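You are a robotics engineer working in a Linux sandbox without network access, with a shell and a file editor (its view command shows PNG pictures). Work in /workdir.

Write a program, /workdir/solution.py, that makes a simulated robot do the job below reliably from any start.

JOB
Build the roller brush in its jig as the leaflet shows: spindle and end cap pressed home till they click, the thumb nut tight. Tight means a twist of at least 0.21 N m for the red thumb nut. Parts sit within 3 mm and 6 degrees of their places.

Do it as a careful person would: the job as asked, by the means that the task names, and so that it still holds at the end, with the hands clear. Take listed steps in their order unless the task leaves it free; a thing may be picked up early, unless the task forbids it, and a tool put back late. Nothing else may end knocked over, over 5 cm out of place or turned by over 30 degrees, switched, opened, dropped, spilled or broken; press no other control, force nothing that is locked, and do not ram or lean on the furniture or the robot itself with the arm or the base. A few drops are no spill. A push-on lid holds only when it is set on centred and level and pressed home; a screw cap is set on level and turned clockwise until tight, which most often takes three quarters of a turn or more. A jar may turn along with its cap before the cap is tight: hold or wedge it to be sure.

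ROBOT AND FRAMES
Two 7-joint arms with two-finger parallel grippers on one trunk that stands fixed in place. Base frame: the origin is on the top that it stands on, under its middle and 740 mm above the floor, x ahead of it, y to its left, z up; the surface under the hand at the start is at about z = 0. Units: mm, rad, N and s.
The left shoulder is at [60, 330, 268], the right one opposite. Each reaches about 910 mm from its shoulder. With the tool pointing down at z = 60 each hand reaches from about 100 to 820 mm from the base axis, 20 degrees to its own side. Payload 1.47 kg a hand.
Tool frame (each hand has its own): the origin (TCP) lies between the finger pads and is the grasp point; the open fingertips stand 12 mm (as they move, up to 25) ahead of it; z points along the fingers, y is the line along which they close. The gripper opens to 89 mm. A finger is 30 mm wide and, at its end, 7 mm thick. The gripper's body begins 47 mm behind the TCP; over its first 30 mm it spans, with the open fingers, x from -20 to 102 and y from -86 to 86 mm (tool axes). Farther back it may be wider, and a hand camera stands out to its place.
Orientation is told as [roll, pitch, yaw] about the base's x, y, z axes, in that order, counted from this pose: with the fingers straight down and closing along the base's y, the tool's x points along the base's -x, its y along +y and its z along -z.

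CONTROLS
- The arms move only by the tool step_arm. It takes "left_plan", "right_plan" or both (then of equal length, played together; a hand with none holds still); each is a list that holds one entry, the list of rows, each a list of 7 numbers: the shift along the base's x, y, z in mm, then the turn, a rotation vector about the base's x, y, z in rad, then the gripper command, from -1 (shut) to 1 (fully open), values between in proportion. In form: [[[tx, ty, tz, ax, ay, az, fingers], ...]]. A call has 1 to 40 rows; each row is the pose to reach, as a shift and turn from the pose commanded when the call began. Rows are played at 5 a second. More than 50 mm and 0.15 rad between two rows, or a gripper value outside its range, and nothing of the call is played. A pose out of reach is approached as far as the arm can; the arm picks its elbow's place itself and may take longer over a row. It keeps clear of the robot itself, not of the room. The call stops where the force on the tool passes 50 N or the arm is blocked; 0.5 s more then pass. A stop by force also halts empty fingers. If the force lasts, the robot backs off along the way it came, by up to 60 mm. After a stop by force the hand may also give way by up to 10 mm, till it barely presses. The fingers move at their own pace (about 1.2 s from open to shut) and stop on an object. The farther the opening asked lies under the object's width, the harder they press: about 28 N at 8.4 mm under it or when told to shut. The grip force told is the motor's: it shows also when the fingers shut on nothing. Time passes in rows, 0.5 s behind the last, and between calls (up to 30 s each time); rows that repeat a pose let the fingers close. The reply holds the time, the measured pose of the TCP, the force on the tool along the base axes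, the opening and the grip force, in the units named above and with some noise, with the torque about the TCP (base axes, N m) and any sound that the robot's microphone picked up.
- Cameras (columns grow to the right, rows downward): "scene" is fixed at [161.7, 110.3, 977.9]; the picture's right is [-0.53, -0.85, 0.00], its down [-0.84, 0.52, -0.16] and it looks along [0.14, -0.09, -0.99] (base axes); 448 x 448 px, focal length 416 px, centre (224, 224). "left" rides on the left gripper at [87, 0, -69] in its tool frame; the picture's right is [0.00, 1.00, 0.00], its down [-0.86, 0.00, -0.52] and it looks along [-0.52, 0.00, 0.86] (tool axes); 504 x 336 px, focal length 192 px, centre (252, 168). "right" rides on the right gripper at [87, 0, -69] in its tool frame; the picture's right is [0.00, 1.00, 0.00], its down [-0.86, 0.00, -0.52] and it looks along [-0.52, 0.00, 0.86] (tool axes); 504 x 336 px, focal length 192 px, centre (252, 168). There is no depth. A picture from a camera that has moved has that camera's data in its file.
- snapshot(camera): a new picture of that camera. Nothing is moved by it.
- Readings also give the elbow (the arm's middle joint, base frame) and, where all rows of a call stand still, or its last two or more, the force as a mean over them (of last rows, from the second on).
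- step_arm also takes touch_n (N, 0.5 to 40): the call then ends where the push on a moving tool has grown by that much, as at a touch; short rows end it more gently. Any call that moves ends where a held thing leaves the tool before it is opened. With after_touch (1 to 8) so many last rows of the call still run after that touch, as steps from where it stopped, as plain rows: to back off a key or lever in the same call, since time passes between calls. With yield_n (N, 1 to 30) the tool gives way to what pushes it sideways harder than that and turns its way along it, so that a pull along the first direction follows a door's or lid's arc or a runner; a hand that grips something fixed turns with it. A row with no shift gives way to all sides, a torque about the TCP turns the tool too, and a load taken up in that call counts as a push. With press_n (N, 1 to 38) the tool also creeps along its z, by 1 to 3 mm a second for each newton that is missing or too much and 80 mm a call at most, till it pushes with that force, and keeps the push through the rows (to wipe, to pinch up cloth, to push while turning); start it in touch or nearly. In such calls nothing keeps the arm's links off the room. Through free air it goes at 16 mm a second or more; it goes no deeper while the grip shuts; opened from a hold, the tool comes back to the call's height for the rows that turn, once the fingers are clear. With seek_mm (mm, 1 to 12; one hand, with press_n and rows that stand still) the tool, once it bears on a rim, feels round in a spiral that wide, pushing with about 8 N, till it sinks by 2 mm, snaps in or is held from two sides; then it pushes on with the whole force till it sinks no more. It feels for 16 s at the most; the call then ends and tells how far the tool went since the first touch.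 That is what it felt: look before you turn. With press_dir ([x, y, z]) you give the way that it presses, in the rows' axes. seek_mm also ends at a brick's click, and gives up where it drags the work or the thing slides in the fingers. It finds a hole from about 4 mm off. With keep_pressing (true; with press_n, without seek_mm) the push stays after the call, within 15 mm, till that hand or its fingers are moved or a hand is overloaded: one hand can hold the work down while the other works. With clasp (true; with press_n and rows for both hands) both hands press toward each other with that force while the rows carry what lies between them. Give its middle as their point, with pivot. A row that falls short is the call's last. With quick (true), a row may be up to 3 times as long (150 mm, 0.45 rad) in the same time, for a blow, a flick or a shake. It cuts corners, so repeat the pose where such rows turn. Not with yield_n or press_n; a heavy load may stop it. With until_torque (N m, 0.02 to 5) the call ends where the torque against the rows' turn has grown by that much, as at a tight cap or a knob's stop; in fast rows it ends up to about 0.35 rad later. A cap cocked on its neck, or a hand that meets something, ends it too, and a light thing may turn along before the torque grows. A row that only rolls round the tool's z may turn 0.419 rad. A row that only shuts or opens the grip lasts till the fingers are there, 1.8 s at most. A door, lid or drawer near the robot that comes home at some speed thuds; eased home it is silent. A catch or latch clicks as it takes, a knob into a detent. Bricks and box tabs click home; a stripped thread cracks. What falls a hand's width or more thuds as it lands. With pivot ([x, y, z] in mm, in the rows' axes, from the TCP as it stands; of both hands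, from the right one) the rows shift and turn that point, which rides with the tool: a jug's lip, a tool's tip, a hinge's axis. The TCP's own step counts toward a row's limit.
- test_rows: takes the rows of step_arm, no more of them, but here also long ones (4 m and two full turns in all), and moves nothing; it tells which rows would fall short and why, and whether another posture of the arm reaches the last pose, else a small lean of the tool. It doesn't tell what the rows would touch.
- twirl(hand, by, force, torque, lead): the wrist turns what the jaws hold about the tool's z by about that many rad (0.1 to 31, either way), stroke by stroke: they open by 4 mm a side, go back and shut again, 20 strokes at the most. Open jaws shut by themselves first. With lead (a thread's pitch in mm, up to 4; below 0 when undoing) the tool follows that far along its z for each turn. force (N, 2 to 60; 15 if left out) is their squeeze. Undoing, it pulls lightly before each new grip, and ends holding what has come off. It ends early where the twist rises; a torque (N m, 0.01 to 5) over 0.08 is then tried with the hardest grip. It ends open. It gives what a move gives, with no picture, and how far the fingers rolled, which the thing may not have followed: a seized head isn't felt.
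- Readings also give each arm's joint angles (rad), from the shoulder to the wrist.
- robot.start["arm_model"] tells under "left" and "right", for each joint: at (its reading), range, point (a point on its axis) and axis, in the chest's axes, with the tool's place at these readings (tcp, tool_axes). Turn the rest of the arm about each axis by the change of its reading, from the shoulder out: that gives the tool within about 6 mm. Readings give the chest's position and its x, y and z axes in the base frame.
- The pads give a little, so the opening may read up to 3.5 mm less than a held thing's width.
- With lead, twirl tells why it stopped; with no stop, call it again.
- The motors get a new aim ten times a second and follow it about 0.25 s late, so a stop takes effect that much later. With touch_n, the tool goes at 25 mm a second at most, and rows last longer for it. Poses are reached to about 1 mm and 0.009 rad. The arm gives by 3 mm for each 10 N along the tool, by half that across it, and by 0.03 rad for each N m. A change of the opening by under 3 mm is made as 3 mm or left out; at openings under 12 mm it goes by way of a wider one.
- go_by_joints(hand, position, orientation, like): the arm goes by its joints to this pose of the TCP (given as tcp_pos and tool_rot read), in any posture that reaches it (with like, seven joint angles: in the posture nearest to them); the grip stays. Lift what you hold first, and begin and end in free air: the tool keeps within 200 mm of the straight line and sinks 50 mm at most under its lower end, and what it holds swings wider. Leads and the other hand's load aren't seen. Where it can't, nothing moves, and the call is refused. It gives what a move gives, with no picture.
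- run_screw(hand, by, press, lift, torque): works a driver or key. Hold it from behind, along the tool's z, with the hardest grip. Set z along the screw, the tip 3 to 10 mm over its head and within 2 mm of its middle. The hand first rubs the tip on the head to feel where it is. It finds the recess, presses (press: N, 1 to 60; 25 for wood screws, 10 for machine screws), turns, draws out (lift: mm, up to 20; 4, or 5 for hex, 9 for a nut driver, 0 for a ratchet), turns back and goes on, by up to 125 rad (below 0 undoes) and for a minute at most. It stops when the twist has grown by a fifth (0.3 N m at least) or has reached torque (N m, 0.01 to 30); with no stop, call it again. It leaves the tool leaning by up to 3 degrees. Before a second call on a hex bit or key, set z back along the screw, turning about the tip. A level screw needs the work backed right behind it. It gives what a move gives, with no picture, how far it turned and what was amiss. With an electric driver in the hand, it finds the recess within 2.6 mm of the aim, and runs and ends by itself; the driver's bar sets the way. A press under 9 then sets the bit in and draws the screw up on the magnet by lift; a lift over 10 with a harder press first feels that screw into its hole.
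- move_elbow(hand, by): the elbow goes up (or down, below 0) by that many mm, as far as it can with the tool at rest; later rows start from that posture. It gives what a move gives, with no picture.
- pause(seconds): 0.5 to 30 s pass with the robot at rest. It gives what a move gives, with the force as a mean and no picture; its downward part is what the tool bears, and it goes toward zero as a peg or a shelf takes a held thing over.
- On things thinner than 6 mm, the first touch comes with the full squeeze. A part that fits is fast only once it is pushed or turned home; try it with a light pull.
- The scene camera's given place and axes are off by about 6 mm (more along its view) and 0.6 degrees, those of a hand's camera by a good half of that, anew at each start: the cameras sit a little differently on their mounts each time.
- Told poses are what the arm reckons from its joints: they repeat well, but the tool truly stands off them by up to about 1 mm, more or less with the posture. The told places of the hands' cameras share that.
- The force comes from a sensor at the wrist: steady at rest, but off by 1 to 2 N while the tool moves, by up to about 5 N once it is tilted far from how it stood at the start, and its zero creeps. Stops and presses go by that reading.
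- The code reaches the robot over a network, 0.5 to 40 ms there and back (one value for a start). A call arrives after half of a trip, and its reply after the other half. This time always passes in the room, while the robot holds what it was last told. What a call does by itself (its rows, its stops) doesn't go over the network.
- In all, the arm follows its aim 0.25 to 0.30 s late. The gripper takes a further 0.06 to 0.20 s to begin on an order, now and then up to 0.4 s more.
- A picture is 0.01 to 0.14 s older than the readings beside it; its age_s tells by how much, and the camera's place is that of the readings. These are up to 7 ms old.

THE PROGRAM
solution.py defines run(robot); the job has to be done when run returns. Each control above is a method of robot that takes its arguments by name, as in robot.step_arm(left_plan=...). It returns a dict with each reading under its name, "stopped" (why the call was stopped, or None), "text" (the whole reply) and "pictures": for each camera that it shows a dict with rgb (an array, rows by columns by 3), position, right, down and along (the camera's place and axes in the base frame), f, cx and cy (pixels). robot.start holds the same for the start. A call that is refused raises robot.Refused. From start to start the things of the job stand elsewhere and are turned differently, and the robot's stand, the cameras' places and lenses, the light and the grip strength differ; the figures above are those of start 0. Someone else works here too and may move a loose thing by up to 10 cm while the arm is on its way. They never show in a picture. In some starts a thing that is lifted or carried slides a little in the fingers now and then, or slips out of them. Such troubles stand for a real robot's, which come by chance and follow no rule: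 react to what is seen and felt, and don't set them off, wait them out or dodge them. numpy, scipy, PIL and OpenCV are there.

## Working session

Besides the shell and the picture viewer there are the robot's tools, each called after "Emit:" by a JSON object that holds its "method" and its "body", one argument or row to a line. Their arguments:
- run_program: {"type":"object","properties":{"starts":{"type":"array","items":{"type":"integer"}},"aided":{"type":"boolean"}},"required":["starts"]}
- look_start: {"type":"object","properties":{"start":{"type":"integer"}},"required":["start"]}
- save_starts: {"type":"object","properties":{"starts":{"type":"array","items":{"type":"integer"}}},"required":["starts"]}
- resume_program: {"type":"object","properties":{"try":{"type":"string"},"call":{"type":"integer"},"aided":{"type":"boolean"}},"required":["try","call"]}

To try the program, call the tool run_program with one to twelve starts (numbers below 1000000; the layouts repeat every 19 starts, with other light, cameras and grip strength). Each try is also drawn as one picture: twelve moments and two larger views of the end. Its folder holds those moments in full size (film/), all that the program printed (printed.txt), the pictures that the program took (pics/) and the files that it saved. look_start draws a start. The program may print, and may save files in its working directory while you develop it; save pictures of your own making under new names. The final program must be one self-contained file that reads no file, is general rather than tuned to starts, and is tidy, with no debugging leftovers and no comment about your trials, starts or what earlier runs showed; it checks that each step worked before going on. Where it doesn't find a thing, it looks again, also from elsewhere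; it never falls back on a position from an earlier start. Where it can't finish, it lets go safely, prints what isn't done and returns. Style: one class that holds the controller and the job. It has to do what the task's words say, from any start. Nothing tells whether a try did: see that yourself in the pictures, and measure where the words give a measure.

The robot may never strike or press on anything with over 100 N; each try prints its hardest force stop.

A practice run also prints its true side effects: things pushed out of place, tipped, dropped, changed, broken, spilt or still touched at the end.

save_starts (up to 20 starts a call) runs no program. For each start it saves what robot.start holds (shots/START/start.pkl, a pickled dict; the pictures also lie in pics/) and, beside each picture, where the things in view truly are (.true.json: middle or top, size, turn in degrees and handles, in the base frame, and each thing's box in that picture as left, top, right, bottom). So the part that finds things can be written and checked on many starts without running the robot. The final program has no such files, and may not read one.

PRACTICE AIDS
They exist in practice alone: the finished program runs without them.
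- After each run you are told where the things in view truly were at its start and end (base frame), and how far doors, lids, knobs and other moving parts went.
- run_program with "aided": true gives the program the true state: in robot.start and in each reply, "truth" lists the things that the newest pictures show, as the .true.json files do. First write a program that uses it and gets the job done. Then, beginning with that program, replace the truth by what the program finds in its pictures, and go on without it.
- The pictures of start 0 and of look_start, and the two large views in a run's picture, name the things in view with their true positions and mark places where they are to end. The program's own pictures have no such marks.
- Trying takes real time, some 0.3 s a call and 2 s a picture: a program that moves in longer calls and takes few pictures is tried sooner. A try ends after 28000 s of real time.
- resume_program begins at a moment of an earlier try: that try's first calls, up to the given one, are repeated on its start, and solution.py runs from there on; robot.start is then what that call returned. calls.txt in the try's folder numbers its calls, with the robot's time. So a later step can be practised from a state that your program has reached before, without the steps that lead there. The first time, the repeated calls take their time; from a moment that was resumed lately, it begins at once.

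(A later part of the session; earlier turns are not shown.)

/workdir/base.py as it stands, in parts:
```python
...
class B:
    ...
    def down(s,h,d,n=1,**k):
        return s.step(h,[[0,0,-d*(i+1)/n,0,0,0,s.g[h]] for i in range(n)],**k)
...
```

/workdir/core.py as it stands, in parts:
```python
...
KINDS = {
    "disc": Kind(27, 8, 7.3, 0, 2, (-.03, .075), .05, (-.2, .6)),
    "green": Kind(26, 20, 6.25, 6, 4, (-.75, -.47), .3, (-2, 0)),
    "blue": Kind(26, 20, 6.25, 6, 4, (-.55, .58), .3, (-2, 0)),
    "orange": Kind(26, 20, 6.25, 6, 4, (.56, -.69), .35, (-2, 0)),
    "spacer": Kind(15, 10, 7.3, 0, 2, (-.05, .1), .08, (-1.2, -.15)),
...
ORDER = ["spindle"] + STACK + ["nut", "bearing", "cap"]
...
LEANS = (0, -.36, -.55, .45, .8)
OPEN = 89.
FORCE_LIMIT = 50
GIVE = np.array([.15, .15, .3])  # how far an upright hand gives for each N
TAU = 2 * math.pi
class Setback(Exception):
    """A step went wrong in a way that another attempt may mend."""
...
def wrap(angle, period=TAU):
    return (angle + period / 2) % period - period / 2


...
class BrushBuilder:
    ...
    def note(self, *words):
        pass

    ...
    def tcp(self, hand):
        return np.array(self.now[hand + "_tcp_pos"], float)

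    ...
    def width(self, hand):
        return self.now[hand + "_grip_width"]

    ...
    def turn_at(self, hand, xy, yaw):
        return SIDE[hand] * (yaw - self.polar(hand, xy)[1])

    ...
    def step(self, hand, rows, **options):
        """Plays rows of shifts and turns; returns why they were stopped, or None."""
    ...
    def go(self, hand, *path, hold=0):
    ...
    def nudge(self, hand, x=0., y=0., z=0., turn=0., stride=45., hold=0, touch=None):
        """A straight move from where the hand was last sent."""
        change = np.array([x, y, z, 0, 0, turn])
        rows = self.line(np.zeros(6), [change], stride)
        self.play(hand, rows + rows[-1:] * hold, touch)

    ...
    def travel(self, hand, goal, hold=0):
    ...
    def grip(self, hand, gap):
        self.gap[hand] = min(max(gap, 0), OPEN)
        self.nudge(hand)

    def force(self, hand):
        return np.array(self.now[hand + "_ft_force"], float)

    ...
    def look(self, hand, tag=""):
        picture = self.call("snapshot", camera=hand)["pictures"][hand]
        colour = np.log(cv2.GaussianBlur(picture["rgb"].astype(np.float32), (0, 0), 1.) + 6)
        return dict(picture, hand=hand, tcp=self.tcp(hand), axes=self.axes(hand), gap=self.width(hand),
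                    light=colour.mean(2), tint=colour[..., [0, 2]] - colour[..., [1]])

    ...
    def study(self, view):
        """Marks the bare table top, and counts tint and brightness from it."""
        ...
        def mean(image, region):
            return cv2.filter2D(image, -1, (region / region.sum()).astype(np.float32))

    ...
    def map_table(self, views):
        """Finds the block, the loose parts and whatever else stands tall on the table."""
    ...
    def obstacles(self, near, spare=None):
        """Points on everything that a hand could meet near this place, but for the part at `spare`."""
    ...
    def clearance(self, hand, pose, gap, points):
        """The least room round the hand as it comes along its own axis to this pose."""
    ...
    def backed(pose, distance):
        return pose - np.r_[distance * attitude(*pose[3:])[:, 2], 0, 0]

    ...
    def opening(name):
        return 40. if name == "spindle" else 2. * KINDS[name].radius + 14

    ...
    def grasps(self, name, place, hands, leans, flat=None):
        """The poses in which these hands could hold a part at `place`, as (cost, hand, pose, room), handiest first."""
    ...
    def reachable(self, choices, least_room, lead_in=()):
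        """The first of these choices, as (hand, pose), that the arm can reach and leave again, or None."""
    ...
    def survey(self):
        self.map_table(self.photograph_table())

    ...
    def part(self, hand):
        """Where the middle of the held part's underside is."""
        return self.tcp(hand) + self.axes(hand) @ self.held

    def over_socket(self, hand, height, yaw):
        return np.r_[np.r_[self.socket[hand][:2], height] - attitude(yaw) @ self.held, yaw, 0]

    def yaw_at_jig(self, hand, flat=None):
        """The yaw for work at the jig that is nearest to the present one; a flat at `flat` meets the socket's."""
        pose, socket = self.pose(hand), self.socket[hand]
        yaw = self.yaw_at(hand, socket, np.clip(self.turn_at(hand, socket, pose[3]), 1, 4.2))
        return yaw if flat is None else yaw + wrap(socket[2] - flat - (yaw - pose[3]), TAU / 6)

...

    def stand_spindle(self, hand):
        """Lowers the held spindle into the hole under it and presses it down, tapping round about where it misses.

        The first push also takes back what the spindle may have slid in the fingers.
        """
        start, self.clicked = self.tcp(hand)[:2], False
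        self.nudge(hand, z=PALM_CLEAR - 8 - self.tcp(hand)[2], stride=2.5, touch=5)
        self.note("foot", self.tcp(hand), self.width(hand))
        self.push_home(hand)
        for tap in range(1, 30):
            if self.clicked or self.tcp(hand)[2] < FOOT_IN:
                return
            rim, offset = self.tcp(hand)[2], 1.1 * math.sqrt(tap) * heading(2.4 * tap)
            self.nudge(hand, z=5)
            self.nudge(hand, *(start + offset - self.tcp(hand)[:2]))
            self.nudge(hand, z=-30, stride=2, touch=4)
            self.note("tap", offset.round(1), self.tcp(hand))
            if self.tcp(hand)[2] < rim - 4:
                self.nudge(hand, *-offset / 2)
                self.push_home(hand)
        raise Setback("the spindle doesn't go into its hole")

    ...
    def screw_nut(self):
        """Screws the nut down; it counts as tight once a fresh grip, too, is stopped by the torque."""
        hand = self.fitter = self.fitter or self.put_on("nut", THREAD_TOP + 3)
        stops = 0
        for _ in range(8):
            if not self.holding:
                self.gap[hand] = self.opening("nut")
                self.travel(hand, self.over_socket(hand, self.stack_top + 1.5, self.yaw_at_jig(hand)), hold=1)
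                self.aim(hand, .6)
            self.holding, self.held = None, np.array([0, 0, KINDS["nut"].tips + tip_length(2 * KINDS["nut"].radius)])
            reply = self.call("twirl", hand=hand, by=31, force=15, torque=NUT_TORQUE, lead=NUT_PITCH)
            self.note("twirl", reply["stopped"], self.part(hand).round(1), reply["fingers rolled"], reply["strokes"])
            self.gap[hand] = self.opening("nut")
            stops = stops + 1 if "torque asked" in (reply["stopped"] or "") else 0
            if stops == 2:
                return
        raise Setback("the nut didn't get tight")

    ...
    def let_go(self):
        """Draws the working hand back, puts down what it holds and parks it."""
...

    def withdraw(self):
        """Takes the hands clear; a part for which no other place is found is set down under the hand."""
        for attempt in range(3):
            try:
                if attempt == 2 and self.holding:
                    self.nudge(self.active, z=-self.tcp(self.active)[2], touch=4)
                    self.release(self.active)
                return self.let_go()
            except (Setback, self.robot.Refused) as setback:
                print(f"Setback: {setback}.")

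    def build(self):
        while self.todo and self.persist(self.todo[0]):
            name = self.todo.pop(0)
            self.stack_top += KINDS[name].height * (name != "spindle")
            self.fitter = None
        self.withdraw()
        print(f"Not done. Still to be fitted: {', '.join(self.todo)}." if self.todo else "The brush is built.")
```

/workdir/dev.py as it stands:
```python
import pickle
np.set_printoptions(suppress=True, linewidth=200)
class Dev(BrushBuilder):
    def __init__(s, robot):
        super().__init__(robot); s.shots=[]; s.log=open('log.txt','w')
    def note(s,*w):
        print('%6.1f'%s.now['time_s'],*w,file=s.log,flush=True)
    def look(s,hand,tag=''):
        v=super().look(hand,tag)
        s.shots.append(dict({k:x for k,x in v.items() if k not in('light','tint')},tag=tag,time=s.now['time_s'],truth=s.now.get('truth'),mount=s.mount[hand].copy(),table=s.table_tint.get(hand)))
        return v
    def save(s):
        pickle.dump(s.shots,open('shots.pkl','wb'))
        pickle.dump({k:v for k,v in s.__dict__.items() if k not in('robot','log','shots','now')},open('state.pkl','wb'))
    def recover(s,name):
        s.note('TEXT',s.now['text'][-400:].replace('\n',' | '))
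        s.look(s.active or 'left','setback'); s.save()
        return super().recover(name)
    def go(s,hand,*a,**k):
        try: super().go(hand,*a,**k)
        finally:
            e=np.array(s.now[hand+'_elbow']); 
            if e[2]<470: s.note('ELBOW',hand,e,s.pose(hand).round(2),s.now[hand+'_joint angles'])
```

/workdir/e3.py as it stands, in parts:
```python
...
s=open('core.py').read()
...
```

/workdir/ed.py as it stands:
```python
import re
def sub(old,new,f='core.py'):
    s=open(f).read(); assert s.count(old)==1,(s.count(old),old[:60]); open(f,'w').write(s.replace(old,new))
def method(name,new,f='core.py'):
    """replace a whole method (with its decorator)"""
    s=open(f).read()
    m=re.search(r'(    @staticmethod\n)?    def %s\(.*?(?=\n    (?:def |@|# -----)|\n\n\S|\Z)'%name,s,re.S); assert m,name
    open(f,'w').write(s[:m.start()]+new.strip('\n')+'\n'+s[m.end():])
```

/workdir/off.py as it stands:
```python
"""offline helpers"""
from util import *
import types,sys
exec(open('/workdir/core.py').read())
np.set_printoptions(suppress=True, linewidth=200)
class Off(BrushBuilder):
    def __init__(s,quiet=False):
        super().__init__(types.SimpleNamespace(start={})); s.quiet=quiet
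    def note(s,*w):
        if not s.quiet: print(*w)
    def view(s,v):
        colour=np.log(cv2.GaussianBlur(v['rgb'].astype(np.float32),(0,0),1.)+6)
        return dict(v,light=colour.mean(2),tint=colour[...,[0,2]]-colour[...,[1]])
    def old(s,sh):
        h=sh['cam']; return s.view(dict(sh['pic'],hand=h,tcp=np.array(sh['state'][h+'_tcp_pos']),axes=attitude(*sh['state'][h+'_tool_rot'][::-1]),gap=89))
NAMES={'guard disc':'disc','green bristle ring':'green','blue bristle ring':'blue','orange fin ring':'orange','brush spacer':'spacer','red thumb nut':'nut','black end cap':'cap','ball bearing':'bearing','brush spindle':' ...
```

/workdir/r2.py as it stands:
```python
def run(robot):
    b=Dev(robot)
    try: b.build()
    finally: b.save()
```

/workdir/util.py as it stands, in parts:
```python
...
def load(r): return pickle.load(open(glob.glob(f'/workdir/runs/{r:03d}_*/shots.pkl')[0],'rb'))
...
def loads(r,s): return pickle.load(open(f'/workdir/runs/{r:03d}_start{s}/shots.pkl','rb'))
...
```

View /workdir/v/a.png

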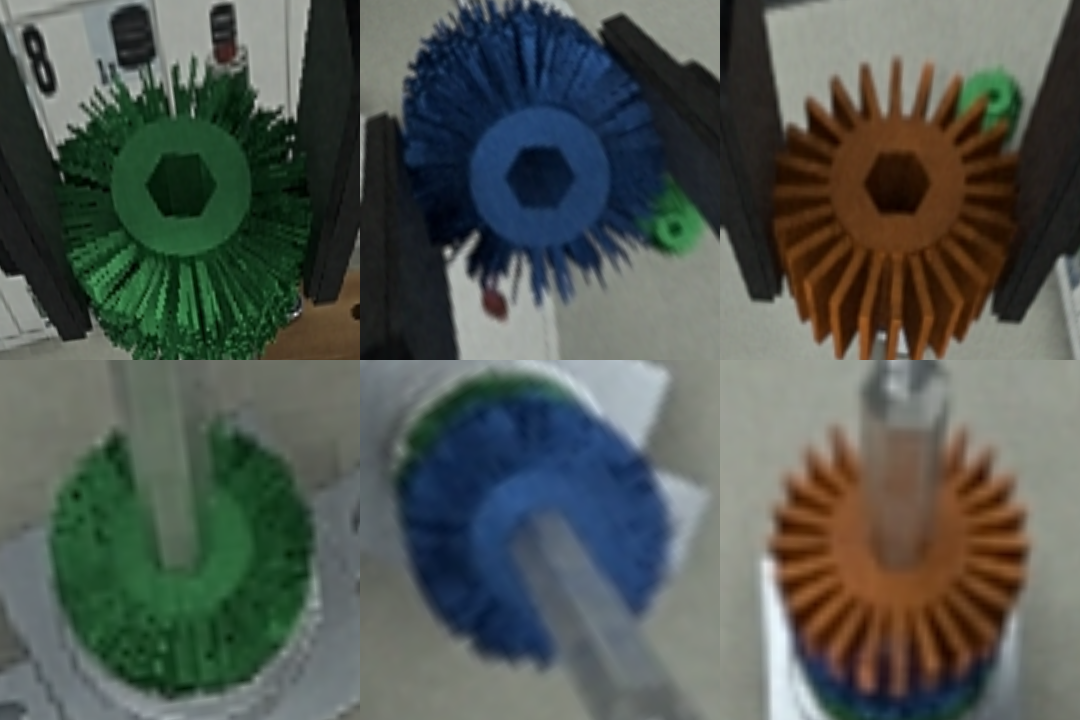

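```bash
cd /workdir; cat t3.py; cat > e6.py <<'E'
from ed import *
sub('''                self.travel(hand, self.over_socket(hand, self.stack_top + 1.5, self.yaw_at_jig(hand)), hold=1)
''','''                self.travel(hand, self.over_socket(hand, max(height, self.stack_top + 2.5), self.yaw_at_jig(hand)), hold=1)
''')
sub('''        stops = 0
        for _ in range(8):''','''        height = stops = 0
        for _ in range(8):''')
sub('''            self.gap[hand] = self.opening("nut")
            stops = stops + 1''','''            self.gap[hand], height = self.opening("nut"), self.part(hand)[2]
            stops = stops + 1''')
sub('''    def stand_spindle(self, hand):''','''    def swivel(self, hand, turns, **options):
        """Turns the hand about the spindle through these angles; returns why it was stopped, or None."""
        pivot = [*map(float, self.socket[hand][:2] - self.tcp(hand)[:2]), 0]
        return self.step(hand, [[0, 0, 0, 0, 0, turn] for turn in turns], pivot=pivot, **options)

    def plan_reach_in(self, name):
        """A hand and a pose in which it leans past the spindle to the top ring, with room to swivel."""
        place = np.r_[self.jig[:2], self.stack_top + 2]
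        points, choices = self.obstacles(place), []
        for cost, hand, pose, _ in self.grasps(name, place, self.socket, (RING_LEAN,)):
            pose[:2] += self.socket[hand][:2] - place[:2]
            room = min(self.clearance(hand, pose + [0, 0, 0, turn, 0], self.opening(name), points) for turn in (-.3, 0, .3))
            choices.append((cost, hand, pose, room))
        return self.reachable(choices, 1)

    def square_ring(self, name):
        """A ring may twist as it slides down: turns it to both ends of its play, then to the middle."""
        plan = self.plan_reach_in(name)
        if plan is None:
            raise Setback(f"no hand reaches the {name} on the spindle")
        hand, pose = plan
        self.gap[hand] = self.opening(name)
        self.travel(hand, self.backed(pose, 90))
        self.go(hand, self.backed(pose, 40))
        self.nudge(hand, *(pose[:3] - self.tcp(hand)), touch=6)
        self.note("in", (self.tcp(hand) - pose[:3]).round(1), self.force(hand))
        self.grip(hand, 2 * KINDS[name].radius - 12)
        self.note("grip", self.width(hand), self.force(hand), self.now[hand + "_torque"], self.pose(hand).round(3))
        self.nudge(hand, z=1)
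        ends = []
        for way in (1, -1):
            stopped = self.swivel(hand, way * .014 * np.arange(1, 41), until_torque=.1)
            ends.append(self.pose(hand)[3])
            self.note("end", round(math.degrees(ends[-1] - pose[3]), 1), self.force(hand), self.now[hand + "_torque"], self.width(hand))
        self.swivel(hand, np.linspace(0, np.mean(ends) - ends[-1], 5)[1:])
        self.note("middle", round(math.degrees(self.pose(hand)[3] - pose[3]), 1), self.force(hand), self.now[hand + "_torque"])
        self.nudge(hand, z=-1)
        self.grip(hand, self.opening(name))
        self.go(hand, self.backed(self.pose(hand), 90))

    def stand_spindle(self, hand):''')
sub('''OPEN = 89.
''','''RING_LEAN = -.82  # at this lean the hand's body clears the spindle
OPEN = 89.
''')
E
python3 e6.py; grep -n "released blue" runs/035_start67/log.txt | head -1; grep -n "shows blue" runs/035_start67/log.txt | head -1; grep -n snapshot runs/035_start67/calls.txt | sed -n 30,42p
```

```text
import sys
def run(robot):
    b=Dev(robot); h='left'; b.active=h; b.gap[h]=16
    def rep(tag):
        b.look(h); t=b.now['truth']; t=t['things'] if isinstance(t,dict) else t
        print(tag,b.now['time_s'],b.tcp(h),np.round(b.now[h+'_tool_rot'],3),b.width(h),b.now[h+'_ft_force'],b.now[h+'_torque'],[(x['foot_top_z'],x['yaw'],x['tilt']) for x in t if 'nut' in x['name']])
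    rep('start')
    for k in range(6):
        r=b.call('twirl',hand=h,by=5,force=15,torque=.3,lead=1.25); print(r['stopped'],r['fingers rolled'],r['strokes']); rep('tw')
105: 225.5 released blue [359.6   9.9 181.3] []
106: 227.1 shows blue 73 0.97
119:119 169.8 s snapshot
122:122 172.7 s snapshot
127:127 179.8 s snapshot
132:132 187.0 s snapshot
136:136 194.7 s snapshot
141:141 202.3 s snapshot
146:146 209.4 s snapshot
149:149 212.6 s snapshot
154:154 220.0 s snapshot
159:159 227.1 s snapshot
162:162 230.3 s snapshot
167:167 237.3 s snapshot
172:172 244.4 s snapshot
```

```bash
cd /workdir; cat > mkres.py <<'E'
import pickle,sys,base64
st=pickle.load(open(sys.argv[1]+'/state.pkl','rb'))
keep={k:st[k] for k in('mount','table_tint','jig','socket','block')}
src=open('core.py').read()+open('dev.py').read()+'import base64\nSTATE=pickle.loads(base64.b64decode(%r))\n'%base64.b64encode(pickle.dumps(keep))+open(sys.argv[2]).read()
open('solution.py','w').write(src)
E
cat > t4.py <<'E'
def run(robot):
    b=Dev(robot); b.__dict__.update(STATE); b.active='left'; b.todo=ORDER[4:]; b.stack_top=73
    def rep(tag):
        b.look(b.active,tag); t=b.now['truth']; t=t['things'] if isinstance(t,dict) else t
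        print(tag,b.now['time_s'],[(x['name'][:5],x['centre'][2],round(wrap(x['yaw']-30,60))) for x in t if math.dist(x['centre'][:2],b.jig[:2])<5 and ('e ring' in x['name'] or 'spindle' in x['name'])])
    try:
        rep('start'); b.survey()
        b.square_ring('blue'); rep('done')
        b.stack_top=43
    finally: b.save()
E
python3 mkres.py runs/035_start67 t4.py
```

```text
(no output)
```

Emit:
{"method": "resume_program", "body": {
  "try": "035_start67",
  "call": 159,
  "aided": true
}}

```text
start 67: the program ran to its end; ended at 285 s after 34 calls; force stops 0; side effects: none; picture: runs/037_start67/film.png
truly, at the start (base frame, mm): guard disc middle [425.0, 158.0, 4.0], turned -114.0 degrees; green bristle ring middle [532.0, 319.0, 10.0], turned 170.0 degrees; brush spacer middle [347.0, -120.0, 5.0], turned -153.0 degrees; blue bristle ring middle [202.0, 199.0, 10.0], turned 176.0 degrees; brush spacer middle [292.0, -87.0, 5.0], turned -85.0 degrees; orange fin ring middle [273.0, 349.0, 10.0], turned -102.0 degrees; brush spacer middle [439.0, 76.0, 5.0], turned 62.0 degrees; blue bristle ring middle [336.0, 223.0, 10.0], turned 24.0 degrees; brush spacer middle [224.0, -75.0, 5.0], turned -6.0 degrees; green bristle ring middle [289.0, 6.0, 10.0], turned 170.0 degrees; guard disc middle [284.0, 98.0, 4.0], turned 8.0 degrees; ball bearing middle [503.0, -88.0, 40.0], turned -102.0 degrees; brush spindle middle [490.0, -147.0, 112.0], turned -102.0 degrees; black end cap middle [329.0, -175.0, 10.0], turned 171.0 degrees; spindle block middle [496.0, -122.0, 21.0], turned -102.0 degrees; dip tube middle [408.0, -350.0, 71.0], turned -90.0 degrees
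truly, at the end (base frame, mm): guard disc middle [425.0, 158.0, 4.0], turned -114.0 degrees; green bristle ring middle [532.0, 319.0, 10.0], turned 170.0 degrees; brush spacer middle [347.0, -120.0, 5.0], turned -153.0 degrees; blue bristle ring middle [202.0, 199.0, 10.0], turned 176.0 degrees; brush spacer middle [292.0, -87.0, 5.0], turned -85.0 degrees; orange fin ring middle [273.0, 349.0, 10.0], turned -102.0 degrees; brush spacer middle [360.0, 10.0, 68.0], turned 54.0 degrees; blue bristle ring middle [360.0, 10.0, 83.0], turned 30.0 degrees; green bristle ring middle [360.0, 10.0, 53.0], turned 150.0 degrees; guard disc middle [360.0, 10.0, 39.0], turned 8.0 degrees; ball bearing middle [502.0, -88.0, 40.0], turned -102.0 degrees; brush spindle middle [360.0, 10.0, 114.0], turned -90.0 degrees; black end cap middle [329.0, -175.0, 10.0], turned 171.0 degrees; spindle block middle [495.0, -122.0, 21.0], turned -102.0 degrees; dip tube middle [408.0, -350.0, 71.0], turned -90.0 degrees; blue bottle middle [340.0, -440.0, 61.0], turned -90.0 degrees
start 227.1 [('blue ', 83.0, -8), ('green', 53.0, 0), ('brush', 114.0, 0)]
done 285.0 [('blue ', 83.0, 0), ('green', 53.0, 0), ('brush', 114.0, 0)]
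```

```bash
cd /workdir; tail -8 runs/037_start67/log.txt | cut -c1-220; tail -14 runs/037_start67/calls.txt; ls runs/037_start67/film
```

```text
 265.9 in [-0.2 -0.3  0.2] [0.1 0.3 0.4]
 267.3 grip 52.8 [-0.2  0.   0.6] [-0.01, 0.02, 0.0] [354.2     5.3   105.5     0.705  -0.82 ]
 273.4 stopped stopped in row 21 (left hand): the torque grew by the amount asked; the commanded pose is now the me [355.5   4.2 106.5] [0.0, 1.1, 0.4] [-0.08, -0.02, -0.05]
 273.4 end 15.1 [0.  1.1 0.4] [-0.08, -0.02, -0.05] 52.8
 280.0 stopped stopped in row 20 (left hand): the torque grew by the amount asked; the commanded pose is now the me [354.3   5.2 106.9] [0.3, 0.1, 0.1] [-0.04, 0.03, 0.02]
 280.0 end 0.2 [0.3 0.1 0.1] [-0.04, 0.03, 0.02] 52.8
 281.3 middle 7.7 [-0.1  0.3  0. ] [-0.06, 0.01, -0.06]
 285.0 ELBOW left [-59.8 142.9 467. ] [310.5  -43.3  166.9    0.84  -0.82] [-0.771, -0.775, 1.866, 1.958, -0.03, 1.241, -1.218]
180 258.5 s step_arm
181 258.5 s test_rows
182 262.8 s step_arm
183 263.8 s step_arm
184 265.9 s step_arm
185 267.3 s step_arm
186 268.9 s step_arm
187 273.4 s step_arm
188 280.0 s step_arm
189 281.3 s step_arm
190 282.9 s step_arm
191 284.0 s step_arm
192 285.0 s step_arm
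193 285.0 s snapshot
00_0s.png
01_22s.png
02_43s.png
03_62s.png
04_81s.png
05_98s.png
06_119s.png
07_142s.png
08_168s.png
09_202s.png
10_238s.png
11_285s.png
```

View /workdir/runs/037_start67/film.png

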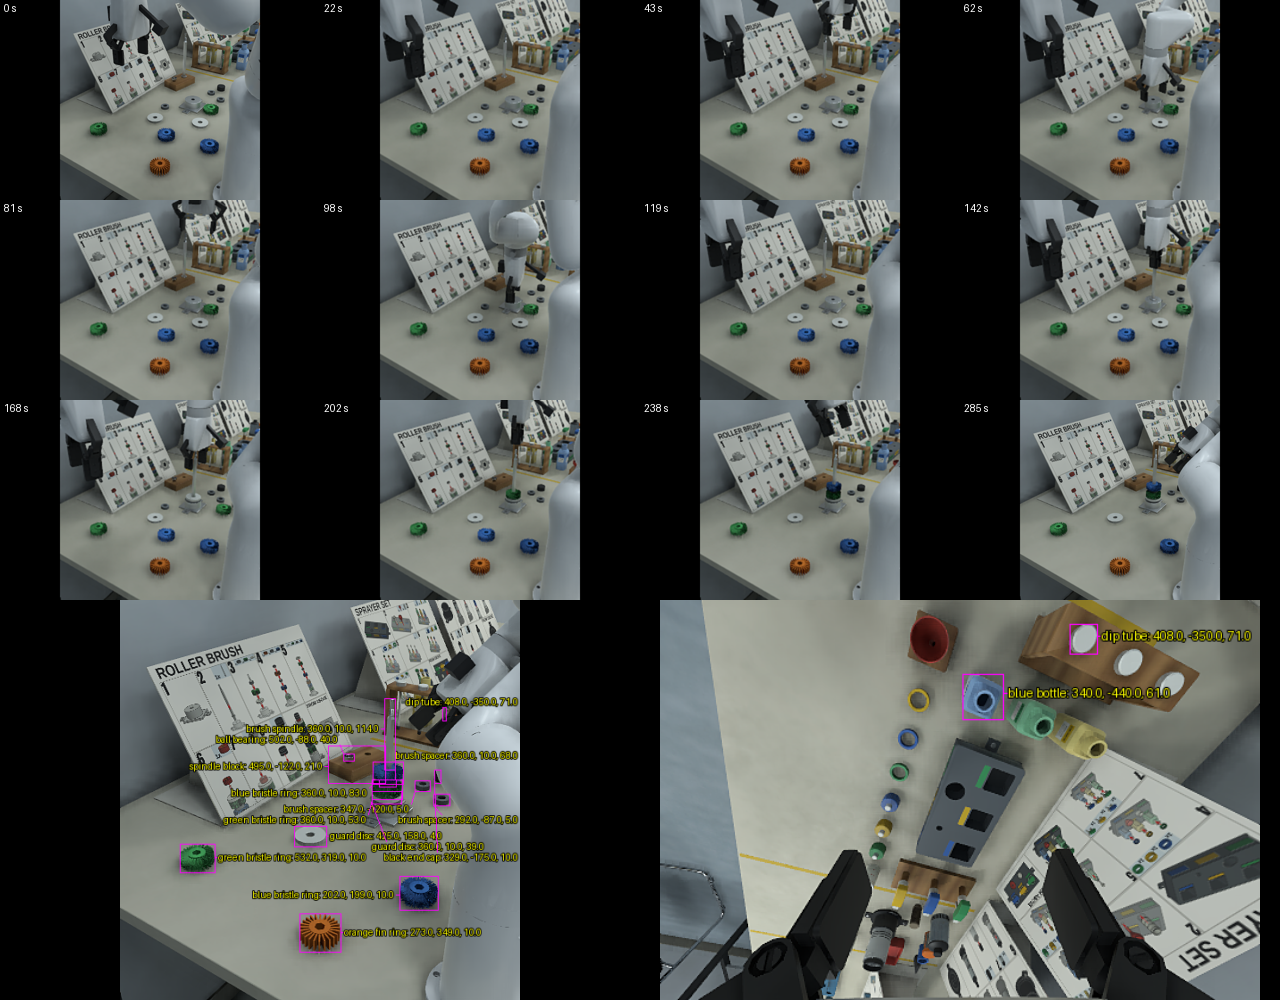

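```bash
cd /workdir; cat > e7.py <<'E'
from ed import *
method('plan_reach_in','''
    def plan_reach_in(self, name):
        """A hand and a pose in which it leans past the spindle to the top ring, with room to swivel."""
        place = np.r_[self.jig[:2], self.stack_top + 2]
        points, choices = self.obstacles(place), []
        for cost, hand, pose, _ in self.grasps(name, place, self.socket, (RING_LEAN,)):
            pose[:2] += self.socket[hand][:2] - place[:2]
            swept = (pose + [0, 0, 0, turn, 0] for turn in (-.3, 0, .3))
            room = min(self.clearance(hand, each, self.opening(name), points) for each in swept)
            if .6 < self.turn_at(hand, pose, pose[3]) < TAU - .6:
                choices.append((cost, hand, pose, room))
        plan = self.reachable(choices, 5) or self.reachable(choices, 1)
        if plan is None:
            raise Setback(f"no hand reaches the {name} on the spindle")
        return plan
''')
method('square_ring','''
    def square_ring(self, name):
        """Turns the top ring to both ends of its play on the hexagon, and then to the middle."""
        hand, pose = self.plan_reach_in(name)
        self.misses.append((hand, pose))
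        self.gap[hand] = self.opening(name)
        self.travel(hand, self.backed(pose, 90))
        self.nudge(hand, *(pose[:3] - self.tcp(hand)), touch=6)
        self.note("in", (self.tcp(hand) - pose[:3]).round(1), self.force(hand))
        if self.tcp(hand)[2] > pose[2] + 3:
            raise Setback(f"the {hand} hand didn't get down to the {name} on the spindle")
        self.grip(hand, 2 * KINDS[name].radius - 12)
        self.note("grip", self.width(hand), self.force(hand), self.now[hand + "_torque"], self.pose(hand).round(3))
        self.nudge(hand, z=1)
        ends = []
        for way in (1, -1):
            if self.swivel(hand, way * .014 * np.arange(1, 26), until_torque=.1):
                ends.append(self.pose(hand)[3])
            self.note("end", round(math.degrees(self.pose(hand)[3] - pose[3]), 1), self.force(hand), self.now[hand + "_torque"], self.width(hand))
        middle = np.mean(ends) if len(ends) == 2 else pose[3]
        self.swivel(hand, np.linspace(0, middle - self.pose(hand)[3], 5)[1:])
        self.note("middle", round(math.degrees(self.pose(hand)[3] - pose[3]), 1), self.force(hand), self.now[hand + "_torque"])
        self.nudge(hand, z=-1)
        self.grip(hand, self.opening(name))
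        self.go(hand, self.backed(self.pose(hand), 90))
        if len(ends) < 2 or ends[0] - ends[1] < .17:
            raise Setback(f"the play of the {name} wasn't felt")
        self.misses.pop()
''')
sub('''    def withdraw(self):''','''    def true_up(self, name):
        """Squares a ring to the spindle's flats, as it may have twisted while it slid down."""
        for attempt in range(3):
            try:
                if attempt:
                    self.let_go()
                    self.survey()
                return self.square_ring(name)
            except (Setback, self.robot.Refused) as setback:
                print(f"Setback: {setback}.")
                self.note("SETBACK", setback)
        self.withdraw()
        print(f"The {name} ring is on the spindle, but not squared to its flats.")

    def withdraw(self):''')
sub('''            name = self.todo.pop(0)
''','''            name = self.todo.pop(0)
            if KINDS[name].sides:
                self.true_up(name)
''')
sub('''                self.travel(hand, self.over_socket(hand, max(height, self.stack_top + 2.5), self.yaw_at_jig(hand)), hold=1)
''','''                height = max(height, self.stack_top + 2.5)  # the fingertips must not rub on the disc
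                self.travel(hand, self.over_socket(hand, height, self.yaw_at_jig(hand)), hold=1)
''')
E
python3 e7.py; cat > h34.py <<'E'
from off import *
import os
from multiprocessing import Pool
def one(d):
    st=pickle.load(open(d+'/state.pkl','rb')); S=pickle.load(open(d+'/shots.pkl','rb'))
    b=Off(True)
    for k in('mount','table_tint','jig','socket'): setattr(b,k,st[k])
    V=[b.study(b.view(s)) for s in S if s['tag']=='survey'][:8]
    b.map_table(V); b.todo=ORDER[2:]; b.stack_top=43
    got=[]
    def reachable(ch,least):
        ok=[c for c in ch if c[3]>=least]; got.append((least,len(ok),[(c[1][0],round(b.turn_at(c[1],c[2],c[2][3]),1),round(c[2][2]),round(c[3])) for c in ok[:3]])); return None
    b.reachable=reachable
    try: b.plan_reach_in('green')
    except Setback: pass
    return d[5:],list(b.socket),b.jig[:2].round(),got[0][1:],got[1][1]
if __name__=='__main__':
    seen={}
    for d in sorted(glob.glob('runs/02[12]_start*')+glob.glob('runs/03[35]_start*')):
        if os.path.exists(d+'/state.pkl'): seen[int(d.split('start')[1])%19]=d
    with Pool(2) as p:
        for r in p.map(one,[seen[k] for k in sorted(seen)]): print(*r)
E
python3 h34.py | sed 's/np.float64//g'
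```

```text
035_start57 ['right', 'left'] [361.  11.] (5, [('r', (2.2), 82, 8), ('l', (5.5), 82, 8), ('l', (5.4), 82, 8)]) 12
033_start58 ['right', 'left'] [310. 110.] (8, [('l', (1.7), 82, 8), ('l', (1.9), 82, 5), ('l', (5.0), 82, 8)]) 15
033_start59 ['right', 'left'] [360.  10.] (8, [('r', (2.2), 82, 8), ('l', (5.2), 82, 8), ('l', (5.4), 82, 8)]) 18
033_start60 ['right', 'left'] [360. 161.] (7, [('l', (1.7), 82, 8), ('l', (1.5), 82, 8), ('l', (5.2), 82, 8)]) 14
035_start61 ['right', 'left'] [260. 160.] (4, [('l', (2.1), 82, 7), ('l', (1.9), 82, 8), ('l', (5.0), 82, 8)]) 8
033_start62 ['right', 'left'] [260. 160.] (4, [('l', (1.9), 82, 8), ('l', (2.1), 82, 7), ('l', (5.0), 82, 8)]) 8
035_start63 ['right', 'left'] [360. 110.] (8, [('l', (1.5), 82, 8), ('l', (1.7), 82, 8), ('l', (1.9), 82, 8)]) 16
035_start64 ['right', 'left'] [309. 110.] (6, [('l', (1.7), 82, 8), ('l', (1.9), 82, 8), ('l', (5.3), 82, 8)]) 14
035_start65 ['right', 'left'] [360. 210.] (8, [('l', (1.4), 82, 8), ('l', (1.5), 82, 8), ('l', (1.7), 82, 5)]) 18
033_start66 ['right', 'left'] [260. 160.] (4, [('l', (2.1), 82, 7), ('l', (1.9), 82, 8), ('l', (5.0), 82, 8)]) 8
035_start67 ['right', 'left'] [359.  10.] (7, [('r', (2.2), 82, 8), ('l', (5.2), 82, 7), ('l', (5.4), 82, 8)]) 14
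033_start68 ['right', 'left'] [310.  60.] (4, [('l', (5.3), 82, 8), ('l', (5.5), 82, 8), ('r', (2.6), 82, 8)]) 12
035_start69 ['right', 'left'] [360.  10.] (7, [('r', (2.2), 82, 8), ('l', (5.2), 82, 5), ('l', (5.4), 82, 8)]) 14
033_start70 ['right', 'left'] [311. -40.] (5, [('r', (2.4), 82, 8), ('r', (2.6), 82, 8), ('r', (2.8), 82, 8)]) 10
035_start71 ['left'] [360. 310.] (13, [('l', (1.4), 82, 8), ('l', (1.5), 82, 8), ('l', (1.2), 82, 8)]) 26
035_start72 ['right', 'left'] [360.  10.] (7, [('r', (2.2), 82, 8), ('l', (5.2), 82, 8), ('l', (5.4), 82, 8)]) 14
035_start73 ['right', 'left'] [360. 161.] (7, [('l', (1.7), 82, 8), ('l', (1.5), 82, 8), ('l', (5.2), 82, 8)]) 14
033_start74 ['right', 'left'] [310. -40.] (5, [('r', (2.4), 82, 8), ('r', (2.6), 82, 9), ('r', (2.7), 82, 8)]) 10
035_start75 ['right', 'left'] [309. 110.] (7, [('l', (1.7), 82, 8), ('l', (1.9), 82, 8), ('l', (5.2), 82, 8)]) 16
```

```bash
cd /workdir; cat core.py dev.py r2.py > solution.py
```

```text
(no output)
```

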